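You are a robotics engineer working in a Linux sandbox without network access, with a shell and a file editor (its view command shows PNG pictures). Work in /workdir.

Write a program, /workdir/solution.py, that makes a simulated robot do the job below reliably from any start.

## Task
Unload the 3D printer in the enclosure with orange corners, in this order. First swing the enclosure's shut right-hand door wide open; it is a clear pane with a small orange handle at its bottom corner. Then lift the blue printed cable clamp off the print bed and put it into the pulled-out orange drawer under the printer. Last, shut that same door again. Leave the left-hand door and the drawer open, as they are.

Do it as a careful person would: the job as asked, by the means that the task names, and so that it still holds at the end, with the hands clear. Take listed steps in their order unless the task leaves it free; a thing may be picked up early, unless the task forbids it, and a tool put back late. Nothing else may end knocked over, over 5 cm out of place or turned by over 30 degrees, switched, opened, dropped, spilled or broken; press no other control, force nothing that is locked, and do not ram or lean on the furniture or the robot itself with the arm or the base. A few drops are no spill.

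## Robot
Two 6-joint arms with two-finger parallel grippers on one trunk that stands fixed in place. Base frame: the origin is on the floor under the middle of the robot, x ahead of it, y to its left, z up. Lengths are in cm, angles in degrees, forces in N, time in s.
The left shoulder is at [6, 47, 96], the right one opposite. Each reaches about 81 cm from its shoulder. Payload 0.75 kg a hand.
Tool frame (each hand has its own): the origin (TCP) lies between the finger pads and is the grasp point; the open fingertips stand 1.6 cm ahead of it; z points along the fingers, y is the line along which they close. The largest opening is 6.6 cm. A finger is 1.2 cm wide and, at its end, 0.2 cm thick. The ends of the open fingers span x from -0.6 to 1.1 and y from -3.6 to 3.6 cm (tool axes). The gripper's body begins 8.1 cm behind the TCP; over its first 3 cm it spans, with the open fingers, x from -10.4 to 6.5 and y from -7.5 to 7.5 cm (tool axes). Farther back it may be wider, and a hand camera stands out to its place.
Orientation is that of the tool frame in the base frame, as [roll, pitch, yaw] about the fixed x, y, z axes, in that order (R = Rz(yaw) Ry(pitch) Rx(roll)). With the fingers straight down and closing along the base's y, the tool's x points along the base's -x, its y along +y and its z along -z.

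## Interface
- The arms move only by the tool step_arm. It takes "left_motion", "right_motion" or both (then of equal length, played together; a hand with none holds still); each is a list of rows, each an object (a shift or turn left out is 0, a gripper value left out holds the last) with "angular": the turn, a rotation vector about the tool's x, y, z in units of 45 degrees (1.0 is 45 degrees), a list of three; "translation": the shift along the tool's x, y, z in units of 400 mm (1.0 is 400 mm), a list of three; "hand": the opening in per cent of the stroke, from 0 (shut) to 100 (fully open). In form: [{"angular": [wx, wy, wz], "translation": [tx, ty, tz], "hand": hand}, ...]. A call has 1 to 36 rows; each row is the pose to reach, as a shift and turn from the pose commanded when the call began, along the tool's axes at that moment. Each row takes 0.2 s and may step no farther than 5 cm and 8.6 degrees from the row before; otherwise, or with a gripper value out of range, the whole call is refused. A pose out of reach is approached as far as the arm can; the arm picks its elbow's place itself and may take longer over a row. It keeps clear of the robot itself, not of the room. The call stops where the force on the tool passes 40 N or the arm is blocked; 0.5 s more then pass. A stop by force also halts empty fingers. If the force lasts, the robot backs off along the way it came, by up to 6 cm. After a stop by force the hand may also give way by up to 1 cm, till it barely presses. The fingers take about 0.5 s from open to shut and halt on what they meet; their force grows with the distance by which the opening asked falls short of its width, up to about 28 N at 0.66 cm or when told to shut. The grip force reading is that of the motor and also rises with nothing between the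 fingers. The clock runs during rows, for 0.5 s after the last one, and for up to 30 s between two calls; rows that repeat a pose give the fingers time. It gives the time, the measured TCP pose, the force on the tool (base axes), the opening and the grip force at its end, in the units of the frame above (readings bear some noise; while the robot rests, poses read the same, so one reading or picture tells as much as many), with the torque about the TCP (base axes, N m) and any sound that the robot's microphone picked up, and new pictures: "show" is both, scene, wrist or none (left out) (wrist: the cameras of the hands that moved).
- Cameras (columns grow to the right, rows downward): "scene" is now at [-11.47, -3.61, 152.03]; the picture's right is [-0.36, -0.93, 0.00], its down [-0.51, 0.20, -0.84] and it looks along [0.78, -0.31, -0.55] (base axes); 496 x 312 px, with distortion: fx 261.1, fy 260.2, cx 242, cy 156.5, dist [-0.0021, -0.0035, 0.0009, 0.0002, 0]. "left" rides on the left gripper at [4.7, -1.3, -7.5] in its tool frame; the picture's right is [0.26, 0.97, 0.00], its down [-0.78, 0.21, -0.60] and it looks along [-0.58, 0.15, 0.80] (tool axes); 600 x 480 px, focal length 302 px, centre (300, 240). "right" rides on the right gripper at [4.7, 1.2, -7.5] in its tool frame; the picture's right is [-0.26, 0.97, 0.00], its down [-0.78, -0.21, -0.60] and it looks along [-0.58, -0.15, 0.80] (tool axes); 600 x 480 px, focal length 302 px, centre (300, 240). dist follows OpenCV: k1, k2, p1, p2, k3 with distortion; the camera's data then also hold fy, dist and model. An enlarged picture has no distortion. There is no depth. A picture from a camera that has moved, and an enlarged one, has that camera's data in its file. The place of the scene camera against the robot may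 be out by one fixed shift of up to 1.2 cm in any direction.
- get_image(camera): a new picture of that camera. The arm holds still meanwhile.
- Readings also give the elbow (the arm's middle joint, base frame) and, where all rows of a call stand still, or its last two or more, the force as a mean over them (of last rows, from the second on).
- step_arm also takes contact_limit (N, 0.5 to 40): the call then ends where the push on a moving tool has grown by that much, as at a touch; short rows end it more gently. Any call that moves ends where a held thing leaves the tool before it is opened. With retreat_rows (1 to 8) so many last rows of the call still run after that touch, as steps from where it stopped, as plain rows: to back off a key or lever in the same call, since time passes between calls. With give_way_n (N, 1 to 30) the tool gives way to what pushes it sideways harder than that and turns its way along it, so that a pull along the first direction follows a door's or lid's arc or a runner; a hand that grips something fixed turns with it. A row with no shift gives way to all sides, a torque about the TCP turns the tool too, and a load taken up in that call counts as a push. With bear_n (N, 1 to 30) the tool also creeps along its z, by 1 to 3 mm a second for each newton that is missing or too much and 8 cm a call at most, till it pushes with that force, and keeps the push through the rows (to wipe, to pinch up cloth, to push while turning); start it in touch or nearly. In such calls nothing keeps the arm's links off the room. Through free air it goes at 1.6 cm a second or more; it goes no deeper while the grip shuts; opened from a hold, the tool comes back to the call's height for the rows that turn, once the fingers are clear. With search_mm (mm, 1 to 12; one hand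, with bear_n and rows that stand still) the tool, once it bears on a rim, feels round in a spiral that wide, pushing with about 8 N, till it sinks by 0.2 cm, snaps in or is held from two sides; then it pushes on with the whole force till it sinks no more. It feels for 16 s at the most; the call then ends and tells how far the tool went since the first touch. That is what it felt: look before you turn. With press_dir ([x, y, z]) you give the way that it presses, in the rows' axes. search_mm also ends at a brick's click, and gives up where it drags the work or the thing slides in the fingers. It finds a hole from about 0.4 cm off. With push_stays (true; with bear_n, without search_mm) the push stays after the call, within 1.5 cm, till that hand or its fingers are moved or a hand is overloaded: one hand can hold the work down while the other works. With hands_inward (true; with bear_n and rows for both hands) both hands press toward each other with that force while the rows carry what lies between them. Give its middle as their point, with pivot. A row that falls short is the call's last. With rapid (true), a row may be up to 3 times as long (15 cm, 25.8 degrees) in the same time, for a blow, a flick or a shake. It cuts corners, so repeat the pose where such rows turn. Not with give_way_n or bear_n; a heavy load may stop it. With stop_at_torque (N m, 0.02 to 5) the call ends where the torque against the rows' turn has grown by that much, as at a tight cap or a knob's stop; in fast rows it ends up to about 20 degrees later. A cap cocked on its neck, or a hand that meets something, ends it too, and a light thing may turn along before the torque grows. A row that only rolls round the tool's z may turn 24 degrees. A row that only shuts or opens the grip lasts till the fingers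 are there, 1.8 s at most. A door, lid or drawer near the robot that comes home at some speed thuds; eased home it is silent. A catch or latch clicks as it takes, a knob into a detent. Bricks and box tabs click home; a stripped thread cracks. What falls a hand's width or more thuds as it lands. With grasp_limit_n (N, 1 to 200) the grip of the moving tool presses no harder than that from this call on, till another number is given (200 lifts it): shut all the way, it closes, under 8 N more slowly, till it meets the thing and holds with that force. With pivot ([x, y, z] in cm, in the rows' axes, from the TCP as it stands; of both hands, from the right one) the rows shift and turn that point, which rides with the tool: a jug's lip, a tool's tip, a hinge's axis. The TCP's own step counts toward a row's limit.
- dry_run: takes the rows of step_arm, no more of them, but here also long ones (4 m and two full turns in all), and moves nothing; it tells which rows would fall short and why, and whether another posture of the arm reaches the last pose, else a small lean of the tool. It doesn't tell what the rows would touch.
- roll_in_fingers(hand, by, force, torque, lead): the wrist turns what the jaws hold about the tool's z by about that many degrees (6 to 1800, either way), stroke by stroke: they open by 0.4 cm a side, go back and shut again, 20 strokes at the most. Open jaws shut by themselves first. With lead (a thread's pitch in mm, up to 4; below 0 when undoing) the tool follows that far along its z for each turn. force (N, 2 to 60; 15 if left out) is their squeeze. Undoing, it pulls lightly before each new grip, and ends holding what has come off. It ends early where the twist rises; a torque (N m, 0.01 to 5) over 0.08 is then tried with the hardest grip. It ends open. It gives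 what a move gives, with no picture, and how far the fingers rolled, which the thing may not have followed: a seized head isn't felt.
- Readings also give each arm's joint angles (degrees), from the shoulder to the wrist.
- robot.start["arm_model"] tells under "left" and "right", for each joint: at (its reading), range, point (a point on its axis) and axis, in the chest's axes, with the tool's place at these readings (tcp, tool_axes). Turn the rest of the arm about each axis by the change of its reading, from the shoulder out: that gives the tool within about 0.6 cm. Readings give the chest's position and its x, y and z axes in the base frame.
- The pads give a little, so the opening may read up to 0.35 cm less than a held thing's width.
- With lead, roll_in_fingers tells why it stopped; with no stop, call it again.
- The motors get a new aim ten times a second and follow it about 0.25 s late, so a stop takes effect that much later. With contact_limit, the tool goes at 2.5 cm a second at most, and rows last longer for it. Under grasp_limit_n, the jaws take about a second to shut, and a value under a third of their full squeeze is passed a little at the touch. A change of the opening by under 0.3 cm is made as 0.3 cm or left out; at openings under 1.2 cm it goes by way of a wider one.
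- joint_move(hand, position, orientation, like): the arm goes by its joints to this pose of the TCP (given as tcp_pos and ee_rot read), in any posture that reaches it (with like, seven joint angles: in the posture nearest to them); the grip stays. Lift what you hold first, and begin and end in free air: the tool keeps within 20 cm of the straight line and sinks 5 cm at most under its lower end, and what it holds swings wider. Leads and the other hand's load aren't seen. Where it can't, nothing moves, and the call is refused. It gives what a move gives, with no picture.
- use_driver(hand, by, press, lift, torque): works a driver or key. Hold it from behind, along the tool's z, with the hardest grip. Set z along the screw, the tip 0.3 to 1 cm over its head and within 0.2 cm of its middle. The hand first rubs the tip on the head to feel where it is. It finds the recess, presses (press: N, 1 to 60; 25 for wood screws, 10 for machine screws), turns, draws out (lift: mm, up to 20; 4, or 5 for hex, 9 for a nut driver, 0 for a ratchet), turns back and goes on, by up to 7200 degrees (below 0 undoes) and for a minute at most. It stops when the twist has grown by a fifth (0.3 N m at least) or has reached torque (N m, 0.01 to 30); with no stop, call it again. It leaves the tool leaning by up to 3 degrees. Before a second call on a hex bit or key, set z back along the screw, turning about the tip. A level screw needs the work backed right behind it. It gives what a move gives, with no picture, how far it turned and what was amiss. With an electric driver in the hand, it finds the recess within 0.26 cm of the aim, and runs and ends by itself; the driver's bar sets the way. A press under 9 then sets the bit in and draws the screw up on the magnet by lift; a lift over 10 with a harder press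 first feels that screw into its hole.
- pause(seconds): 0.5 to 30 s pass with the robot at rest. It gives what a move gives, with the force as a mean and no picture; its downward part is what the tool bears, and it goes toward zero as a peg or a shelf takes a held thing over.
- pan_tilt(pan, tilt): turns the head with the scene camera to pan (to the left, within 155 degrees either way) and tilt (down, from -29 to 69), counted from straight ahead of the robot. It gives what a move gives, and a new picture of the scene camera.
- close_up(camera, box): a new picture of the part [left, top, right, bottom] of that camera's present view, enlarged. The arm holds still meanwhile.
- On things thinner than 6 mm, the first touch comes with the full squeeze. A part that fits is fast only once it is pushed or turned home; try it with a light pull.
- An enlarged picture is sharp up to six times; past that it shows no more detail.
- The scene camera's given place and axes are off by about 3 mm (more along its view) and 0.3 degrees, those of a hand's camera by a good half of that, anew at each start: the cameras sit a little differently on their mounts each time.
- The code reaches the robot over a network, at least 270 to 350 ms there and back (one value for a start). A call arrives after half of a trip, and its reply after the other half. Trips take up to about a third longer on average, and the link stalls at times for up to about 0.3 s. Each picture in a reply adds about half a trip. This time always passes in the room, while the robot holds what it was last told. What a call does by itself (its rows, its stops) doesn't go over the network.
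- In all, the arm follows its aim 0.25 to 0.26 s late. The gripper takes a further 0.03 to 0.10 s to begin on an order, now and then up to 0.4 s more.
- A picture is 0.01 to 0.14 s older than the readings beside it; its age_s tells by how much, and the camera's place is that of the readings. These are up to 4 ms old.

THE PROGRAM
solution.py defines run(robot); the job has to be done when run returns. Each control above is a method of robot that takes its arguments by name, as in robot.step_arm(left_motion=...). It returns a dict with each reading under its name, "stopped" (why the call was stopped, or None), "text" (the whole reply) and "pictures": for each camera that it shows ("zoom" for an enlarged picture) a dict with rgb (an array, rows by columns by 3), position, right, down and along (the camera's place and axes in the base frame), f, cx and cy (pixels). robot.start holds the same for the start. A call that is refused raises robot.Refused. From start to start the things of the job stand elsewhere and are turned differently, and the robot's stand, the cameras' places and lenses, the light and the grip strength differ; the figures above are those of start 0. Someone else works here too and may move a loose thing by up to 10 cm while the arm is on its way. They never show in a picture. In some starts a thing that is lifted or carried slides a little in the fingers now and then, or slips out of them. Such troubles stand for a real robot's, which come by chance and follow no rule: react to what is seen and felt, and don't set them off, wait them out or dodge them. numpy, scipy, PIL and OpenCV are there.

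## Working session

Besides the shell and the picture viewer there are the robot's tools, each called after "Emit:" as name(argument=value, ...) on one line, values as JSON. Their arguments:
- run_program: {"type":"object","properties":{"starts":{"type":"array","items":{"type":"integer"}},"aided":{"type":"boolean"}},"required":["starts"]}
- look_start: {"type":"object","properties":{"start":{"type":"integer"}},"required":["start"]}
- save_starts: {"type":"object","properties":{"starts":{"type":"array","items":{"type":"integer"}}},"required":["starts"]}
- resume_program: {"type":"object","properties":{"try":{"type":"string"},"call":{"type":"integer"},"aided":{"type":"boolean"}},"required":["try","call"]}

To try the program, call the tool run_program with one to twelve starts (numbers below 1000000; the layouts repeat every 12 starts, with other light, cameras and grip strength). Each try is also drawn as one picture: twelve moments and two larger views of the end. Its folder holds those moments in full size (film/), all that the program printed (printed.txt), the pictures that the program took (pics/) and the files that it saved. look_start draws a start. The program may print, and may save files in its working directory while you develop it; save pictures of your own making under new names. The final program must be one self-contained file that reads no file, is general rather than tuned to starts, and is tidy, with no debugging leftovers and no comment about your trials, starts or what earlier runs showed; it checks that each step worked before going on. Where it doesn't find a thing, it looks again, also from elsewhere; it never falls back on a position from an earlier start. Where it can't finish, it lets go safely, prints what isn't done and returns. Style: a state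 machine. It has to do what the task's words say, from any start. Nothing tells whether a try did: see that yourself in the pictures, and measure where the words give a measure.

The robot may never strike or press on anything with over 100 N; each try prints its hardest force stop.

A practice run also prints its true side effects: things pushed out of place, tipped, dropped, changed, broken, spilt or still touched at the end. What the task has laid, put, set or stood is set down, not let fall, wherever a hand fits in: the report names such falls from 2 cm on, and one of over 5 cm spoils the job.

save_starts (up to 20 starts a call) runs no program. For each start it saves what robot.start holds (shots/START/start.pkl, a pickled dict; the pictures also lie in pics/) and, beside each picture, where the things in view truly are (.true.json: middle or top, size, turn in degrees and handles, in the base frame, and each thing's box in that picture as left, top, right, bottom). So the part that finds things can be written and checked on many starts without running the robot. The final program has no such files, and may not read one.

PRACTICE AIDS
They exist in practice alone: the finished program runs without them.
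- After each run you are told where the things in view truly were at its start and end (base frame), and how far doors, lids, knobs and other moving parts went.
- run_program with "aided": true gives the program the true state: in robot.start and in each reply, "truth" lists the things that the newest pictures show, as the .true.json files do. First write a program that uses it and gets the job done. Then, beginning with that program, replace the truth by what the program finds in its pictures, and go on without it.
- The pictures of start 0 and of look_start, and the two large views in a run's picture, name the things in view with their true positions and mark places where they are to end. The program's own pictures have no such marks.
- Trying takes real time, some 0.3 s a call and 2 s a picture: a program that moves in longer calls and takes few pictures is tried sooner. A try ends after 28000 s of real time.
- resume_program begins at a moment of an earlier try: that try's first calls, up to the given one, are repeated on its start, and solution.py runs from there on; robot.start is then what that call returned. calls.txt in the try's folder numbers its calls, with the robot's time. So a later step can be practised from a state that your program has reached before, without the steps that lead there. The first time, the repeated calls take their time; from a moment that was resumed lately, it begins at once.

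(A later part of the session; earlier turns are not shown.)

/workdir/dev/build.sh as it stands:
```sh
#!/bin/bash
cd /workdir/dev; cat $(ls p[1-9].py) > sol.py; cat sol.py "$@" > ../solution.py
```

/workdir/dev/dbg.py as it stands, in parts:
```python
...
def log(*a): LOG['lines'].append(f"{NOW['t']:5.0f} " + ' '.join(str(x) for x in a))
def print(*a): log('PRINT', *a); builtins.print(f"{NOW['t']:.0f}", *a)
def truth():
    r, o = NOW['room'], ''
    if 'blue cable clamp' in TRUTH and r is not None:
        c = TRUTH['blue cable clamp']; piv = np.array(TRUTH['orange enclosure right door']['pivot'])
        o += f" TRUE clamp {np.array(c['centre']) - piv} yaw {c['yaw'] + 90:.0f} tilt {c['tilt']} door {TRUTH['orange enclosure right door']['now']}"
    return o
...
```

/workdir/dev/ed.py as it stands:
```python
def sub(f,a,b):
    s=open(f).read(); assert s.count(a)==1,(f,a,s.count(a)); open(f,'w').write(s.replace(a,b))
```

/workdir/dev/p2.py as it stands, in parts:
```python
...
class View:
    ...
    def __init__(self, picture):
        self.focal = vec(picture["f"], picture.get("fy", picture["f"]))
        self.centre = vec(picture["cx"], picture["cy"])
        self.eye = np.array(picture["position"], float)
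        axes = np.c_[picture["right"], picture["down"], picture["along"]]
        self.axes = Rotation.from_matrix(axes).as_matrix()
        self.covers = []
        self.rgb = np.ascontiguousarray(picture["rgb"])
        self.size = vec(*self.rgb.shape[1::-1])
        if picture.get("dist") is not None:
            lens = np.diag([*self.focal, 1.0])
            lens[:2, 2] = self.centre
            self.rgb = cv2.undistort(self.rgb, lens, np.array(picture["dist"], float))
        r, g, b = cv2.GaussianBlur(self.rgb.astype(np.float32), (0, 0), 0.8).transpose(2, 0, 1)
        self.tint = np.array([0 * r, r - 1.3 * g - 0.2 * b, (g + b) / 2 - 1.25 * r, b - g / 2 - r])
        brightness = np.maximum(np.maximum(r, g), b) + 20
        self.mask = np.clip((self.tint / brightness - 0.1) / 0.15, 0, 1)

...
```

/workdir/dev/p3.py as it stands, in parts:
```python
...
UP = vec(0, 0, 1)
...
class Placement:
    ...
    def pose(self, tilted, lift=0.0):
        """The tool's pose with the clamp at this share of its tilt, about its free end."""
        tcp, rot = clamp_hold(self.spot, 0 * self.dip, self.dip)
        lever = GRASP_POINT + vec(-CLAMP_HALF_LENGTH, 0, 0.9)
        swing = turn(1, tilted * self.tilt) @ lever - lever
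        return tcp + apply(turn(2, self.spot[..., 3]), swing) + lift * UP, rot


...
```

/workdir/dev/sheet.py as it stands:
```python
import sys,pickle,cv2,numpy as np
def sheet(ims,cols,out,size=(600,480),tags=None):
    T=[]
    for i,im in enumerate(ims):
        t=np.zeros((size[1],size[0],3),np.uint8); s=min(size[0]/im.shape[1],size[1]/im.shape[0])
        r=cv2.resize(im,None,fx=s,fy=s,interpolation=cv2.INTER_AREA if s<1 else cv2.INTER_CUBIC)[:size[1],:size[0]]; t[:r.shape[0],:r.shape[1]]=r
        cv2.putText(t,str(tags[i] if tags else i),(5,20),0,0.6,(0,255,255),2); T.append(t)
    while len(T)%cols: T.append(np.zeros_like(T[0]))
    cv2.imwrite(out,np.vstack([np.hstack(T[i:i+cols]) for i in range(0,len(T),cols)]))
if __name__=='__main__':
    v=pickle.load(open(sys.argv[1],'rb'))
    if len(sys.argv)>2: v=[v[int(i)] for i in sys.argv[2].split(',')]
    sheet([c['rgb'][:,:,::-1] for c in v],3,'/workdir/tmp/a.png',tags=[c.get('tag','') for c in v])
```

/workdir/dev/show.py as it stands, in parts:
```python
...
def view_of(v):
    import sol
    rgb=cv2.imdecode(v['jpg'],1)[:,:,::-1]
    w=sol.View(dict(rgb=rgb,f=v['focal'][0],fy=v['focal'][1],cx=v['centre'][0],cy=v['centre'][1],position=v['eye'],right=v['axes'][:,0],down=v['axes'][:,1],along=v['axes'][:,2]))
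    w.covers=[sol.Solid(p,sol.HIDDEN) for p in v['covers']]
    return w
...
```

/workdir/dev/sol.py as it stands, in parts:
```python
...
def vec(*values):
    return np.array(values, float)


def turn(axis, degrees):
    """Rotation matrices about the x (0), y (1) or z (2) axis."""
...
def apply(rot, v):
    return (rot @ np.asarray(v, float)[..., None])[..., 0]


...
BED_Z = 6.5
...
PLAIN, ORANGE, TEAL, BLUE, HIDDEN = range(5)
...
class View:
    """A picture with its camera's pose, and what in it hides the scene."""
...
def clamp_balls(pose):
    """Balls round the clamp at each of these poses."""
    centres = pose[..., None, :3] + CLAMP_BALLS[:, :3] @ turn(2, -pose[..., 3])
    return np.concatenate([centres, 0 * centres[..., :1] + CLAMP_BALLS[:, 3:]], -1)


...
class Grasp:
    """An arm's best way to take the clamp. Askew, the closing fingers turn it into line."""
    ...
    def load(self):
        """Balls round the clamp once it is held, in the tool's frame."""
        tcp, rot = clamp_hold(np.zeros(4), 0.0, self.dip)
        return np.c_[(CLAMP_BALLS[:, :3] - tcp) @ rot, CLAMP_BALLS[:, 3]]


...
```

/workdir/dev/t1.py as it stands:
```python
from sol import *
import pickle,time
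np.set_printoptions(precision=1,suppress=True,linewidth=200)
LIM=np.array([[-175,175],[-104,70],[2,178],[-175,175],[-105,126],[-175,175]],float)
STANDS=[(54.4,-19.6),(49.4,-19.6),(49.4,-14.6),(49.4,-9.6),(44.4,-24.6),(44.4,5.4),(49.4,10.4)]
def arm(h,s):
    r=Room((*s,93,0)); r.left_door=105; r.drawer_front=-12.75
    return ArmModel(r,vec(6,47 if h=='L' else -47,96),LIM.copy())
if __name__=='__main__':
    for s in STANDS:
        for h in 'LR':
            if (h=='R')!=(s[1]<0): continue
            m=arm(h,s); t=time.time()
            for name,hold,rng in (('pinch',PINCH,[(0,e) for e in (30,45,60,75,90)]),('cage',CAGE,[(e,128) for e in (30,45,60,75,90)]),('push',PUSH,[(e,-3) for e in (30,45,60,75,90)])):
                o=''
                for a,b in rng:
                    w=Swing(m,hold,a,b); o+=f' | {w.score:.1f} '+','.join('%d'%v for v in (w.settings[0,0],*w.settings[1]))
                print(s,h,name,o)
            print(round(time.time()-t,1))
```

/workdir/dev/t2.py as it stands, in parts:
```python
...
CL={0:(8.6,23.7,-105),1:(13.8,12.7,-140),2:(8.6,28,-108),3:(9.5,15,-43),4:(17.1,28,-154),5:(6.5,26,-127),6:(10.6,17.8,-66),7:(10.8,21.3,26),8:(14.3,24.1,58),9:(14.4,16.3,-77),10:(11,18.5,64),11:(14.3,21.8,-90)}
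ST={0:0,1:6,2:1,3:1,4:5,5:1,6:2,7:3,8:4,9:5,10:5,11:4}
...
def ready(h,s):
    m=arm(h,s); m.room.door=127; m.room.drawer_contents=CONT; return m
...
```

View /workdir/runs/018_start11/film.png

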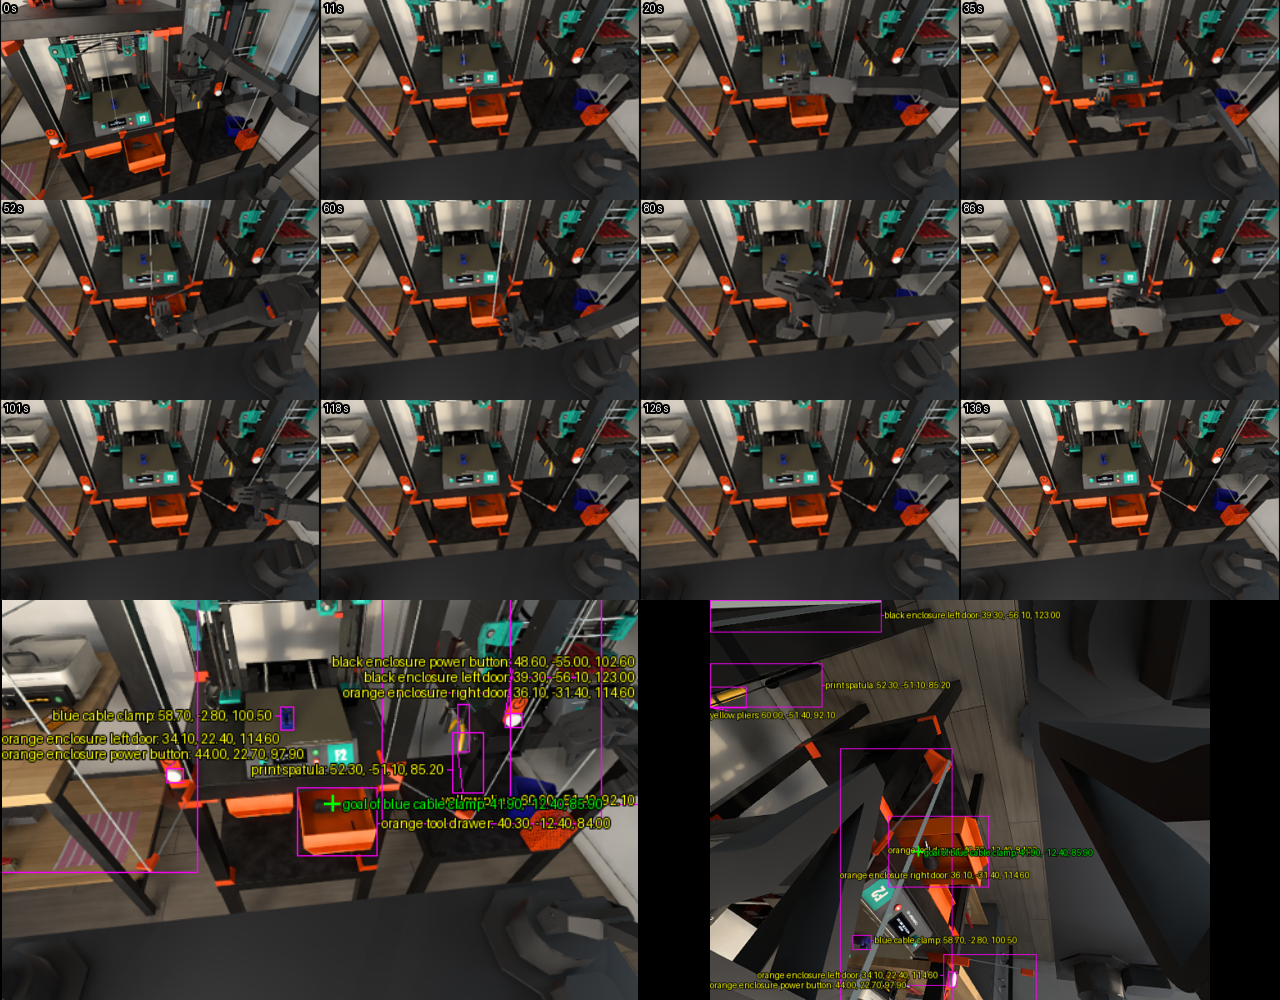

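```bash
cd /workdir/dev; cat t11.py t12.py; cat lib.py | head -60
```

```text
from t2 import *
from multiprocessing import Pool
rng=np.random.default_rng(0)
def one(a):
    n,c=a; s=STANDS[ST[n]]; best=None
    for h in 'LR':
        m=ready(h,s); m.room.clamp_balls=clamp_balls(c); g=Grasp(m,c)
        if best is None or g.score>best[1].score: best=(h,g)
    h,g=best
    return n,c,h,g.score,g.gap,g.skew,g.dip
jobs=[]
for n,(x,y,yaw) in CL.items():
    jobs.append((n,vec(x,y,BED_Z,yaw+90)))
    while sum(j[0]==n for j in jobs)<25:
        a=rng.uniform(0,6.28); d=rng.uniform(3,10); c=vec(x+d*np.cos(a),y+d*np.sin(a),BED_Z,yaw+90+rng.uniform(-25,25))
        if 6.5<c[0]<27 and 9<c[1]<30: jobs.append((n,c))
R=Pool(2).map(one,jobs)
for n in CL:
    r=[x for x in R if x[0]==n]; print(n,'first',r[0][2],'%.1f gap %.1f skew %d dip %d'%r[0][3:],'| fails',sum(not np.isfinite(x[3]) for x in r),[x[1][[0,1,3]].round().astype(int).tolist() for x in r if not np.isfinite(x[3])][:8])
from t2 import *
import sol
def parts(m,q,opening):
    c,r=m.balls(q,opening); P=m.room.from_base(c)
    g=np.minimum(m.room.distance(P),box_distance(P@turn(2,127),DOOR_BOXES))-r; g[:,:10]+=np.tile(vec(1.5, 1.3, 1.2, 0.8, 0.4), 2)
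    return g,P
for n,cs in ((0,[[17, 25, 6], [17, 20, -40], [16, 23, -7], [14, 28, 6], [14, 22, -2]]),(2,[[15, 27, -5],[14, 24, -41],[13,28,-1]]),(3,[[19,13,70],[7,11,69]]),(5,[[15,23,-56],[13,30,-26]]),(6,[[18,12,26],[17,15,45]]),(7,[[9,30,105],[16,24,99],[19,27,124]]),(8,[[11,30,128],[22,29,171]])):
  for x,y,yaw in cs:
    o=f'{n} {x},{y},{yaw}'
    for h in 'LR':
        m=ready(h,STANDS[ST[n]]); c=vec(x,y,BED_Z,yaw)
        flip, skew, dip = grid((0, 180), range(-48, 49, 4), range(10, 81, 2))
        tcp, rot = clamp_hold(c + np.outer(flip, vec(0, 0, 0, 1)), skew, dip); q=m.solve(tcp,rot); ok=~np.isnan(q[:,0])
        if not ok.any(): o+=f' | {h} unreachable'; continue
        g,P=parts(m,q[ok],5.5); k=g.min(1).argmax(); j=g[k].argmin()
        o+=f' | {h} maxdip {dip[ok].max():.0f} best gap {g[k,j]:.1f} ball {j} at {P[k,j]} skew {skew[ok][k]:.0f} dip {dip[ok][k]:.0f} q {q[ok][k].round()}'
    print(o)
import numpy as np, pickle, cv2
from scipy.spatial.transform import Rotation as Rot
np.set_printoptions(precision=2,suppress=True,linewidth=160)
A=lambda *a:np.array(a,float)
def Rz(d): return Rot.from_euler('z',d,degrees=True).as_matrix()
def Ry(d): return Rot.from_euler('y',d,degrees=True).as_matrix()
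def Rx(d): return Rot.from_euler('x',d,degrees=True).as_matrix()
def rpy(R): return Rot.from_matrix(R).as_euler('xyz',degrees=True)
def from_rpy(e): return Rot.from_euler('xyz',e,degrees=True).as_matrix()
def rv(R): return np.degrees(Rot.from_matrix(R).as_rotvec())
def from_rv(v): return Rot.from_rotvec(np.radians(v)).as_matrix()
def aim(heading,dip,roll=0): return Rz(heading)@Ry(90+dip)@Rz(roll)
SH={'left':A(6,47,96),'right':A(6,-47,96)}
LO=A(-175,-104,2,-175,-105,-175); HI=A(175,70,178,175,126,175)
def ik(hand,p,R,flip=False):
    w=p-19.97*R[:,2]-SH[hand]
    a1=np.arctan2(w[1],w[0]); r=np.hypot(w[0],w[1]); d=np.hypot(r,w[2])
    L1=np.hypot(5.955,30); o=np.arctan2(5.955,30); L2=30.
    c=(d*d-L1*L1-L2*L2)/(2*L1*L2)
    if abs(c)>1: return None
    e=np.arccos(c); up=np.arctan2(r,w[2])-np.arctan2(L2*np.sin(e),L1+L2*np.cos(e))
    a2=up-o; a3=e+o
    M=(Rz(np.degrees(a1))@Ry(np.degrees(a2+a3))).T@R
    a5=np.arccos(np.clip(M[2,2],-1,1)); a4=np.arctan2(M[1,2],M[0,2]); a6=np.arctan2(M[2,1],-M[2,0])
    q=np.degrees([a1,a2,a3,a4,a5,a6])
    if flip: q[3]=(q[3]+360)%360-180; q[4]*=-1; q[5]=(q[5]+360)%360-180
    return q
def like(hand,q):
    s=-1 if hand=='left' else 1
    return [s*q[0],q[1],0,q[2],s*q[3],q[4],s*q[5]]
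def proj(c,p):
    d=np.asarray(p)-c['position']; z=d@c['along']
    return np.stack([c['cx']+c['f']*(d@c['right'])/z, c['cy']+c.get('fy',c['f'])*(d@c['down'])/z],-1)
def ray(c,u,v):
    d=c['along']+c['right']*(u-c['cx'])/c['f']+c['down']*(v-c['cy'])/c.get('fy',c['f'])
    return d/np.linalg.norm(d)
class Arm:
    def __init__(s,robot,hand):
        s.robot=robot; s.h=hand; s.take(robot.start); s.cp,s.cR=s.p.copy(),s.R.copy()
    def take(s,r):
        s.r=r; s.p=np.array(r[s.h+'_tcp_pos']); s.R=from_rpy(r[s.h+'_ee_rot']); s.F=np.array(r[s.h+'_wrist_force']); s.w=r[s.h+'_grip_width']; s.q=np.array(r[s.h+'_joint angles'])
    def log(s,tag=''):
        print(f"{tag} t={s.r['t']:.1f} p={s.p} off={s.p-s.cp} rot_off={rv(s.R@s.cR.T)} F={s.F} w={s.w} g={s.r[s.h+'_gripper_force']} q={s.q} stop={s.r['stopped']}")
    def jm(s,p,R,flip=False):
        q=ik(s.h,p,R,flip)
        r=s.robot.joint_move(hand=s.h,position=list(map(float,p)),orientation=list(map(float,rpy(R))),like=list(map(float,like(s.h,q))))
        s.cp,s.cR=np.array(p,float),R; s.take(r); s.log('jm'); return r
    def path(s,poses,hand=None,step=3.,turn=7.,hold=0,**kw):
        pts=[]; p0,R0=s.cp,s.cR
        for p,R in poses:
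            v=rv(R0.T@R); n=max(1,int(np.ceil(max(np.linalg.norm(p-p0)/step,np.linalg.norm(v)/turn))))
            pts+=[(p0+(p-p0)*k/n,R0@from_rv(v*k/n)) for k in range(1,n+1)]; p0,R0=p,R
        pts+=[pts[-1]]*hold
        while pts:
            ch,pts=pts[:36],pts[36:]
            rows=[{'translation':(s.cR.T@(p-s.cp)/40).tolist(),'angular':(rv(s.cR.T@R)/45).tolist()} for p,R in ch]
            if hand is not None:
                for r in rows: r['hand']=hand
            k=dict(kw)
            if pts: k.pop('show',None)
```

```bash
cd /workdir/dev; cat show.py; python show.py 018:11 15,16 ; python - <<'E'
import pickle,cv2,numpy as np
from sol import *
L=pickle.load(open('../runs/018_start11/log.pkl','rb'))
v=L['views'][15]; rgb=cv2.imdecode(v['jpg'],1)[:,:,::-1]
V=View(dict(f=v['focal'][0],cx=v['centre'][0],cy=v['centre'][1],position=v['eye'],right=v['axes'][:,0],down=v['axes'][:,1],along=v['axes'][:,2],rgb=rgb))
m=(V.mask[BLUE]*255).astype(np.uint8)
cv2.imwrite('../tmp/a.png',np.hstack([rgb[:,:,::-1],np.dstack([m]*3)])); print(rgb.shape)
E
```

```text
import sys,pickle,cv2,numpy as np,glob
from sheet import sheet
def load(run):
    run,_,st=str(run).partition(':')
    return pickle.load(open(glob.glob(f'/workdir/runs/{int(run):03d}_start{st or "*"}/log.pkl')[0],'rb'))
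if __name__=='__main__':
    V=load(sys.argv[1])['views']; idx=range(len(V))
    if len(sys.argv)>2: idx=[int(i) for i in sys.argv[2].split(',')]
    ims=[]
    for i in idx:
        v=V[i]; im=cv2.imdecode(v['jpg'],1); im=(255*(im/255.)**.75).astype(np.uint8)
        for p in v['outline']: cv2.circle(im,tuple(np.round(p).astype(int).tolist()),0,(0,255,0),-1)
        ims.append(im)
    n=len(ims); cols=2 if n<=4 else 3 if n<=9 else 4
    sheet(ims,cols,'/workdir/tmp/a.png',size=(600,480) if n<=6 else (450,360) if n<=9 else (400,300),tags=[f"{i} {V[i]['tag']}" for i in idx])
def view_of(v):
    import sol
    rgb=cv2.imdecode(v['jpg'],1)[:,:,::-1]
    w=sol.View(dict(rgb=rgb,f=v['focal'][0],fy=v['focal'][1],cx=v['centre'][0],cy=v['centre'][1],position=v['eye'],right=v['axes'][:,0],down=v['axes'][:,1],along=v['axes'][:,2]))
    w.covers=[sol.Solid(p,sol.HIDDEN) for p in v['covers']]
    return w
def overlay(w,solids,scenery=(),k=2,gamma=.75):
    import sol
    im=cv2.resize((255*(w.rgb[:,:,::-1]/255.)**gamma).astype(np.uint8),None,fx=k,fy=k,interpolation=cv2.INTER_CUBIC)
    if len(solids):
        for p in sol.outline(w,solids,scenery,2)[1]: cv2.circle(im,tuple(np.round((p+.5)*k-.5).astype(int).tolist()),1,(0,255,0),-1)
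    return im
(312, 496, 3)
```

View /workdir/tmp/a.png

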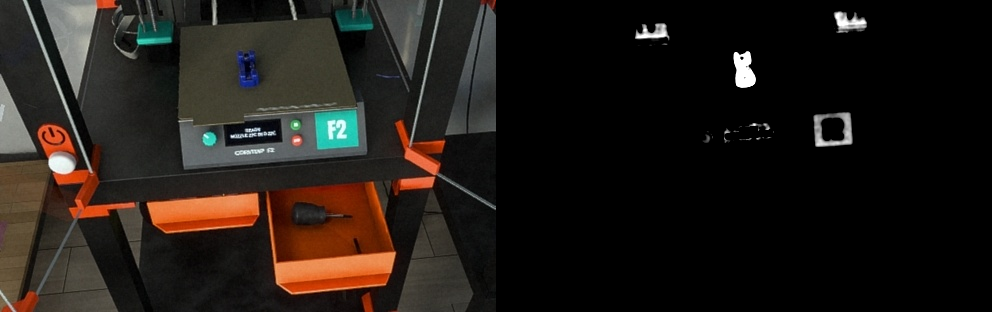

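```bash
cd /workdir/dev; ls ../shots | wc -l; cat > c2.py <<'E'
import pickle,cv2,numpy as np,glob,re
from sol import *
from show import view_of
np.set_printoptions(precision=2,suppress=True)
for f in sorted(glob.glob('../runs/01[5-9]_*/log.pkl')):
    L=pickle.load(open(f,'rb')); txt='\n'.join(L['lines'])
    for v in L['views']:
        if v['tag']!='search': continue
        V=view_of(v); im=cv2.GaussianBlur(V.rgb.astype(np.float32),(0,0),.8); r,g,b=im.transpose(2,0,1)
        blue=(b>1.5*g+5)&(b>1.5*r+5); blue=cv2.erode(blue.astype(np.uint8),np.ones((3,3)))>0
        teal=cv2.erode(((V.mask[TEAL]>.9)&(g>b*.8)).astype(np.uint8),np.ones((3,3)))>0
        br=im.max(2)+20
        print(f[8:19],'blue',blue.sum(),np.median(im[blue],0).round(),'teal',np.median(im[teal],0).round(), 'old', np.percentile(((b-g/2-r)/br)[blue],[5,50]), np.percentile(((b-g/2-r)/br)[teal],[50,99]),'new',np.percentile(((b-g-r/2)/br)[blue],[5,50]),np.percentile(((b-g-r/2)/br)[teal],[50,99]))
        break
E
python c2.py 2>&1 | grep -v Warn
```

```text
12
017_start0/ blue 510 [20. 25. 64.] teal [ 33. 152. 121.] old [0.23 0.41] [0.08 0.2 ] new [0.2  0.38] [-0.26 -0.14]
017_start4/ blue 403 [16. 26. 76.] teal [ 41. 154. 127.] old [0.29 0.49] [0.06 0.23] new [0.26 0.45] [-0.27 -0.13]
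017_start5/ blue 678 [16. 24. 73.] teal [ 36. 160. 128.] old [0.35 0.48] [0.09 0.19] new [0.31 0.44] [-0.26 -0.16]
017_start6/ blue 539 [20. 26. 72.] teal [ 31. 133. 109.] old [0.31 0.43] [0.08 0.18] new [0.29 0.4 ] [-0.25 -0.15]
017_start7/ blue 539 [19. 31. 91.] teal [ 45. 180. 148.] old [0.31 0.49] [0.09 0.2 ] new [0.27 0.44] [-0.25 -0.15]
017_start8/ blue 513 [14. 19. 57.] teal [ 26. 110.  97.] old [0.29 0.45] [0.15 0.21] new [0.28 0.42] [-0.18 -0.14]
018_start1/ blue 459 [15. 23. 71.] teal [ 42. 162. 143.] old [0.32 0.48] [0.1  0.23] new [0.29 0.44] [-0.22 -0.12]
018_start10 blue 401 [15. 21. 61.] teal [ 41. 140. 121.] old [0.26 0.46] [0.09 0.21] new [0.24 0.42] [-0.24 -0.15]
018_start11 blue 485 [24. 36. 94.] teal [ 33. 161. 143.] old [0.29 0.46] [0.17 0.28] new [0.26 0.42] [-0.18 -0.08]
018_start2/ blue 608 [18. 26. 67.] teal [ 32. 137. 119.] old [0.23 0.44] [0.14 0.21] new [0.21 0.41] [-0.2  -0.15]
018_start3/ blue 646 [20. 29. 86.] teal [ 37. 154. 132.] old [0.34 0.49] [0.11 0.19] new [0.32 0.45] [-0.23 -0.17]
018_start9/ blue 342 [18. 23. 62.] teal [ 31. 119. 102.] old [0.24 0.38] [0.08 0.23] new [0.22 0.36] [-0.23 -0.11]
```

```bash
cd /workdir/dev; python - <<'E'
from ed import sub
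sub('p2.py',"""        self.tint = np.array([0 * r, r - 1.3 * g - 0.2 * b, (g + b) / 2 - 1.25 * r, b - g / 2 - r])
""","""        self.tint = np.array([0 * r, r - 1.3 * g - 0.2 * b, (g + b) / 2 - 1.25 * r,
                              b - 0.9 * g - r / 2])
""")
E
cd ../runs; for d in 01[3-8]_*; do [ -f $d/log.txt ] && echo $d $(grep -o "TRUE clamp \[[^]]*\] yaw [-0-9]*" $d/log.txt | sed 's/TRUE clamp//' | uniq | grep " 7.5 *\]" | tr '\n' ';'); done; sed -n 55,100p 018_start9/log.txt | cut -c1-220
```

```text
017_start0 [ 8.6 23.7 7.5] yaw -15; [ 7.6 23.9 7.5] yaw -10;
017_start4 [17.1 28. 7.5] yaw -64;
017_start5 [ 6.5 26. 7.5] yaw -37;
017_start6 [10.6 17.8 7.5] yaw 24;
017_start7 [10.8 21.3 7.5] yaw 116;
017_start8 [14.3 24.1 7.5] yaw 148;
018_start1 [13.8 12.7 7.5] yaw -50;
018_start10 [11. 18.5 7.5] yaw 154;
018_start11 [14.3 21.8 7.5] yaw 0;
018_start2 [ 8.6 28. 7.5] yaw -18;
018_start3 [ 9.5 15. 7.5] yaw 47;
018_start9 [14.4 16.3 7.5] yaw 13; [16.7 10.5 7.5] yaw 12;
  104   route 9 len 167 gap 1.3 cpu 0.2
  114   l p=[-23.69  41.23  19.22] miss=[-0.22  0.08  0.24] e=115 up=0 trim=[0.15 0.01 0.11] F=[ 8. -2.  8.] w=6.59 
  114   setting 12 127.46
  114   fit 13 [-0.01 -0.   -0.02  0.   -0.    0.14] 39 0.66
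  114   door 127.6  TRUE clamp [14.4 16.3  7.5] yaw 13 tilt 0 door 128.3
  114 == FIND_CLAMP  TRUE clamp [14.4 16.3  7.5] yaw 13 tilt 0 door 128.3
  114   sightings 14 [array([13.9 , 16.22,  6.5 ]), array([35.85,  4.13,  0.  ])]
  114   fit 15 [ 0.48  0.12  0.   -0.    0.    2.83] 53 0.5
  114   clamp [13.9  16.22  6.5  10.  ] -> [14.38 16.35  6.5  12.83] overlap 0.71 -> 0.82  TRUE clamp [14.4 16.3  7.5] yaw 13 tilt 0 door 128.3
  114   setting 16 -12.75
  114 == PICK_CLAMP  TRUE clamp [14.4 16.3  7.5] yaw 13 tilt 0 door 128.3
  114   grasp left score 1.8 gap 2.1 skew 0 dip 56
  114   grasp right score -inf gap -inf skew -48 dip 20
  114   place [-6.25 15.   -9.9  64.  ] score 3.5 gap 1.4 dip 68 tilt 12 cpu 3.1
  122   grip 5.0 -> 5.0 
  122   route 9 len 104 gap 3.3 cpu 0.2
  127   l p=[10.74 15.44 14.02] miss=[ 0.06 -0.06  0.26] e=62 up=1 trim=[ 0.09  0.07 -0.15] F=[-18.  14.  -8.] w=5.0 
  127   fit 17 [0. 0. 0. 0. 0. 0.] 0 0.0
  127   fit 18 [0. 0. 0. 0. 0. 0.] 0 0.0
  127   fit 19 [0. 0. 0. 0. 0. 0.] 0 0.0
  127   clamp [14.38 16.35  6.5  12.83] -> [14.38 16.35  6.5  12.83] overlap 0.00 -> 0.00  TRUE clamp [16.7 10.5  7.5] yaw 12 tilt 0 door 128.3
  127 PRINT Setback in PICK_CLAMP: the clamp is no longer where it was
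  127 == RECOVER  TRUE clamp [16.7 10.5  7.5] yaw 12 tilt 0 door 128.3
  130   grip 6.5 -> 6.52 
  130   setting 20 127.43
  130   fit 21 [-0.01 -0.   -0.02  0.   -0.    0.18] 39 0.66
  130   door 127.6  TRUE clamp [16.7 10.5  7.5] yaw 12 tilt 0 door 128.3
  130   route 11 len 101 gap 3.3 cpu 0.1
  136   l p=[-23.57  41.16  18.83] miss=[-0.1   0.01 -0.15] e=116 up=0 trim=[ 0.18  0.06 -0.  ] F=[ 8. -2.  8.] w=6.52 
  136   setting 22 127.45
  136   fit 23 [-0.01 -0.   -0.02  0.   -0.    0.15] 39 0.66
  136   door 127.6  TRUE clamp [16.7 10.5  7.5] yaw 12 tilt 0 door 128.3
  136 == FIND_CLAMP  TRUE clamp [16.7 10.5  7.5] yaw 12 tilt 0 door 128.3
  136   sightings 24 [array([16.13, 10.4 ,  6.5 ]), array([35.98,  4.15,  0.  ])]
  136   fit 25 [ 0.52  0.07  0.   -0.    0.    0.79] 55 0.52
  136   clamp [16.13 10.4   6.5  10.  ] -> [16.65 10.48  6.5  10.79] overlap 0.73 -> 0.82  TRUE clamp [16.7 10.5  7.5] yaw 12 tilt 0 door 128.3
  136   setting 26 -12.75
  136 == PICK_CLAMP  TRUE clamp [16.7 10.5  7.5] yaw 12 tilt 0 door 128.3
  136   grasp left score 1.8 gap 2.1 skew 0 dip 56
  136   grasp right score -inf gap -inf skew -48 dip 20
  136   place [-6.25 15.   -9.9  64.  ] score 3.5 gap 1.4 dip 68 tilt 12 cpu 3.1
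  144   grip 5.0 -> 5.0 
  144   route 8 len 131 gap 2.5 cpu 0.2
  151   l p=[13.31  9.71 13.71] miss=[ 0.39 -0.06 -0.05] e=35 up=1 trim=[-0.22  0.12  0.05] F=[-26.  22. -14.] w=5.0 
  151   fit 27 [0. 0. 0. 0. 0. 0.] 0 0.0
  151   fit 28 [0. 0. 0. 0. 0. 0.] 0 0.0
```

```bash
cd /workdir/dev; ./build.sh dbg.py; cat t2.py | head -30; cat > t15.py <<'E'
from t2 import *
import sol,pickle
from multiprocessing import Pool
rng=np.random.default_rng(0)
def best(n,c):
    s=STANDS[ST[n]]; out=[]
    for h in 'LR':
        m=ready(h,s); m.room.clamp_balls=clamp_balls(c); g=Grasp(m,c); out.append((g.score,h,g.gap,g.skew,g.dip))
    return max(out)
def one(a):
    n,c=a; b=best(n,c); alt=None
    if not np.isfinite(b[0]): alt=[d for d in (-60,-40,-20,20,40,60,90) if np.isfinite(best(n,c+vec(0,0,0,d))[0])]
    return n,c,b,alt
jobs=[]
for n,(x,y,yaw) in CL.items():
    jobs.append((n,vec(x,y,BED_Z,yaw+90)))
    while sum(j[0]==n for j in jobs)<30:
        a=rng.uniform(0,6.28); d=rng.uniform(4,10); c=vec(x+d*np.cos(a),y+d*np.sin(a),BED_Z,yaw+90)
        if 7<c[0]<26 and 9.5<c[1]<29.5: jobs.append((n,c))
if __name__=='__main__':
  R=Pool(2).map(one,jobs); pickle.dump(R,open('../tmp/t15.pkl','wb'))
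  for n in CL:
    r=[x for x in R if x[0]==n]; print(n,STANDS[ST[n]],r[0][1][[0,1,3]],'first %.1f %s gap %.1f skew %d dip %d'%r[0][2],'| fails',sum(x[3] is not None for x in r),'pure reach',sum(x[3]==[] for x in r),[(*x[1][[0,1]].round().astype(int).tolist(),len(x[3])) for x in r if x[3] is not None])
E
time python t15.py
```

```text
from t1 import *
from show import load,view_of,overlay
CL={0:(8.6,23.7,-105),1:(13.8,12.7,-140),2:(8.6,28,-108),3:(9.5,15,-43),4:(17.1,28,-154),5:(6.5,26,-127),6:(10.6,17.8,-66),7:(10.8,21.3,26),8:(14.3,24.1,58),9:(14.4,16.3,-77),10:(11,18.5,64),11:(14.3,21.8,-90)}
ST={0:0,1:6,2:1,3:1,4:5,5:1,6:2,7:3,8:4,9:5,10:5,11:4}
V=load(10)['views']; CONT=drawer_contents(view_of(load(11)['views'][16]),-12.75)
def ready(h,s):
    m=arm(h,s); m.room.door=127; m.room.drawer_contents=CONT; return m
if __name__=='__main__':
    print(CONT)
    w=view_of(V[20]); r=Room((0,0,0,0)); f=clamp_sightings(w,r); t=time.time(); p=clamp_pose(view_of(V[22]),f[0]); print(f,p,clamp_overlap(view_of(V[22]),p),time.time()-t)
    w=view_of(V[23]); p2=refine_clamp(w,p,(.4,.4,.3,.1,.1,3)); print(p2,clamp_overlap(w,p),clamp_overlap(w,p2))
    for n,(x,y,yaw) in CL.items():
        s=STANDS[ST[n]]; o=''
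        for h in 'LR':
            m=ready(h,s); c=vec(x,y,BED_Z,yaw+90); m.room.clamp_balls=clamp_balls(c); g=Grasp(m,c)
            if np.isfinite(g.score):
                o+=f' | {h} {g.score:.1f} gap {g.gap:.1f} skew {g.skew:.0f} dip {g.dip:.0f} e {m.solve(*g.pose(c))[2]:.0f}'; m.room.clamp_balls=NO_BALLS; m.load=g.load(); t=time.time()
                try: p=Placement(m,g.dip); o+=f' -> {p.spot[[0,1,3]]} dip {p.dip:.0f} gap {p.gap:.1f} sc {p.score:.1f} ({time.time()-t:.0f}s)'
                except Setback as e: o+=' no place'
        print(n,o)
0 (54.4, -19.6) [  8.6  23.7 -15. ] first 1.4 L gap 1.8 skew 0 dip 40 | fails 12 pure reach 11 [(18, 23, 0), (14, 21, 3), (16, 28, 0), (15, 28, 0), (15, 22, 0), (15, 29, 0), (17, 19, 0), (18, 25, 0), (18, 23, 0), (15, 18, 0), (17, 26, 0), (16, 22, 0)]
1 (49.4, 10.4) [ 13.8  12.7 -50. ] first 1.8 L gap 2.1 skew 0 dip 56 | fails 0 pure reach 0 []
2 (49.4, -19.6) [  8.6  28.  -18. ] first 0.4 L gap 1.8 skew 20 dip 24 | fails 8 pure reach 5 [(17, 28, 0), (18, 27, 0), (14, 24, 3), (15, 28, 0), (13, 26, 4), (17, 29, 0), (13, 27, 3), (14, 29, 0)]
3 (49.4, -19.6) [ 9.5 15.  47. ] first 1.0 R gap 1.9 skew -24 dip 52 | fails 0 pure reach 0 []
4 (44.4, 5.4) [ 17.1  28.  -64. ] first 1.4 L gap 1.7 skew 0 dip 68 | fails 0 pure reach 0 []
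5 (49.4, -19.6) [  6.5  26.  -37. ] first 0.3 L gap 1.9 skew 28 dip 28 | fails 5 pure reach 1 [(14, 22, 5), (13, 25, 5), (14, 24, 4), (15, 21, 5), (16, 28, 0)]
6 (49.4, -14.6) [10.6 17.8 24. ] first 1.2 R gap 2.1 skew 0 dip 36 | fails 2 pure reach 1 [(20, 17, 0), (16, 14, 4)]
7 (49.4, -9.6) [ 10.8  21.3 116. ] first 0.4 L gap 1.8 skew 48 dip 56 | fails 4 pure reach 0 [(14, 29, 6), (19, 24, 5), (13, 29, 6), (14, 27, 6)]
8 (44.4, -24.6) [ 14.3  24.1 148. ] first -0.0 R gap 2.0 skew 48 dip 40 | fails 5 pure reach 1 [(18, 26, 5), (20, 27, 5), (23, 25, 0), (20, 26, 4), (18, 26, 5)]
9 (44.4, 5.4) [14.4 16.3 13. ] first 1.8 L gap 2.1 skew 0 dip 56 | fails 0 pure reach 0 []
10 (44.4, 5.4) [ 11.   18.5 154. ] first 1.8 L gap 2.1 skew 0 dip 56 | fails 0 pure reach 0 []
11 (44.4, -24.6) [14.3 21.8  0. ] first 1.3 R gap 2.1 skew 4 dip 40 | fails 0 pure reach 0 []
real	0m3.174s
user	0m5.822s
sys	0m0.070s
```

```bash
cd /workdir/dev; python - <<'E'
from ed import sub
sub('p3.py',"""        return tcp + apply(turn(2, self.spot[..., 3]), swing) + lift * UP, rot
""","""        return tcp + apply(turn(2, self.spot[..., 3]), swing) + (lift + 0.15) * UP, rot
""")
E
./build.sh dbg.py
```

```text
(no output)
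```

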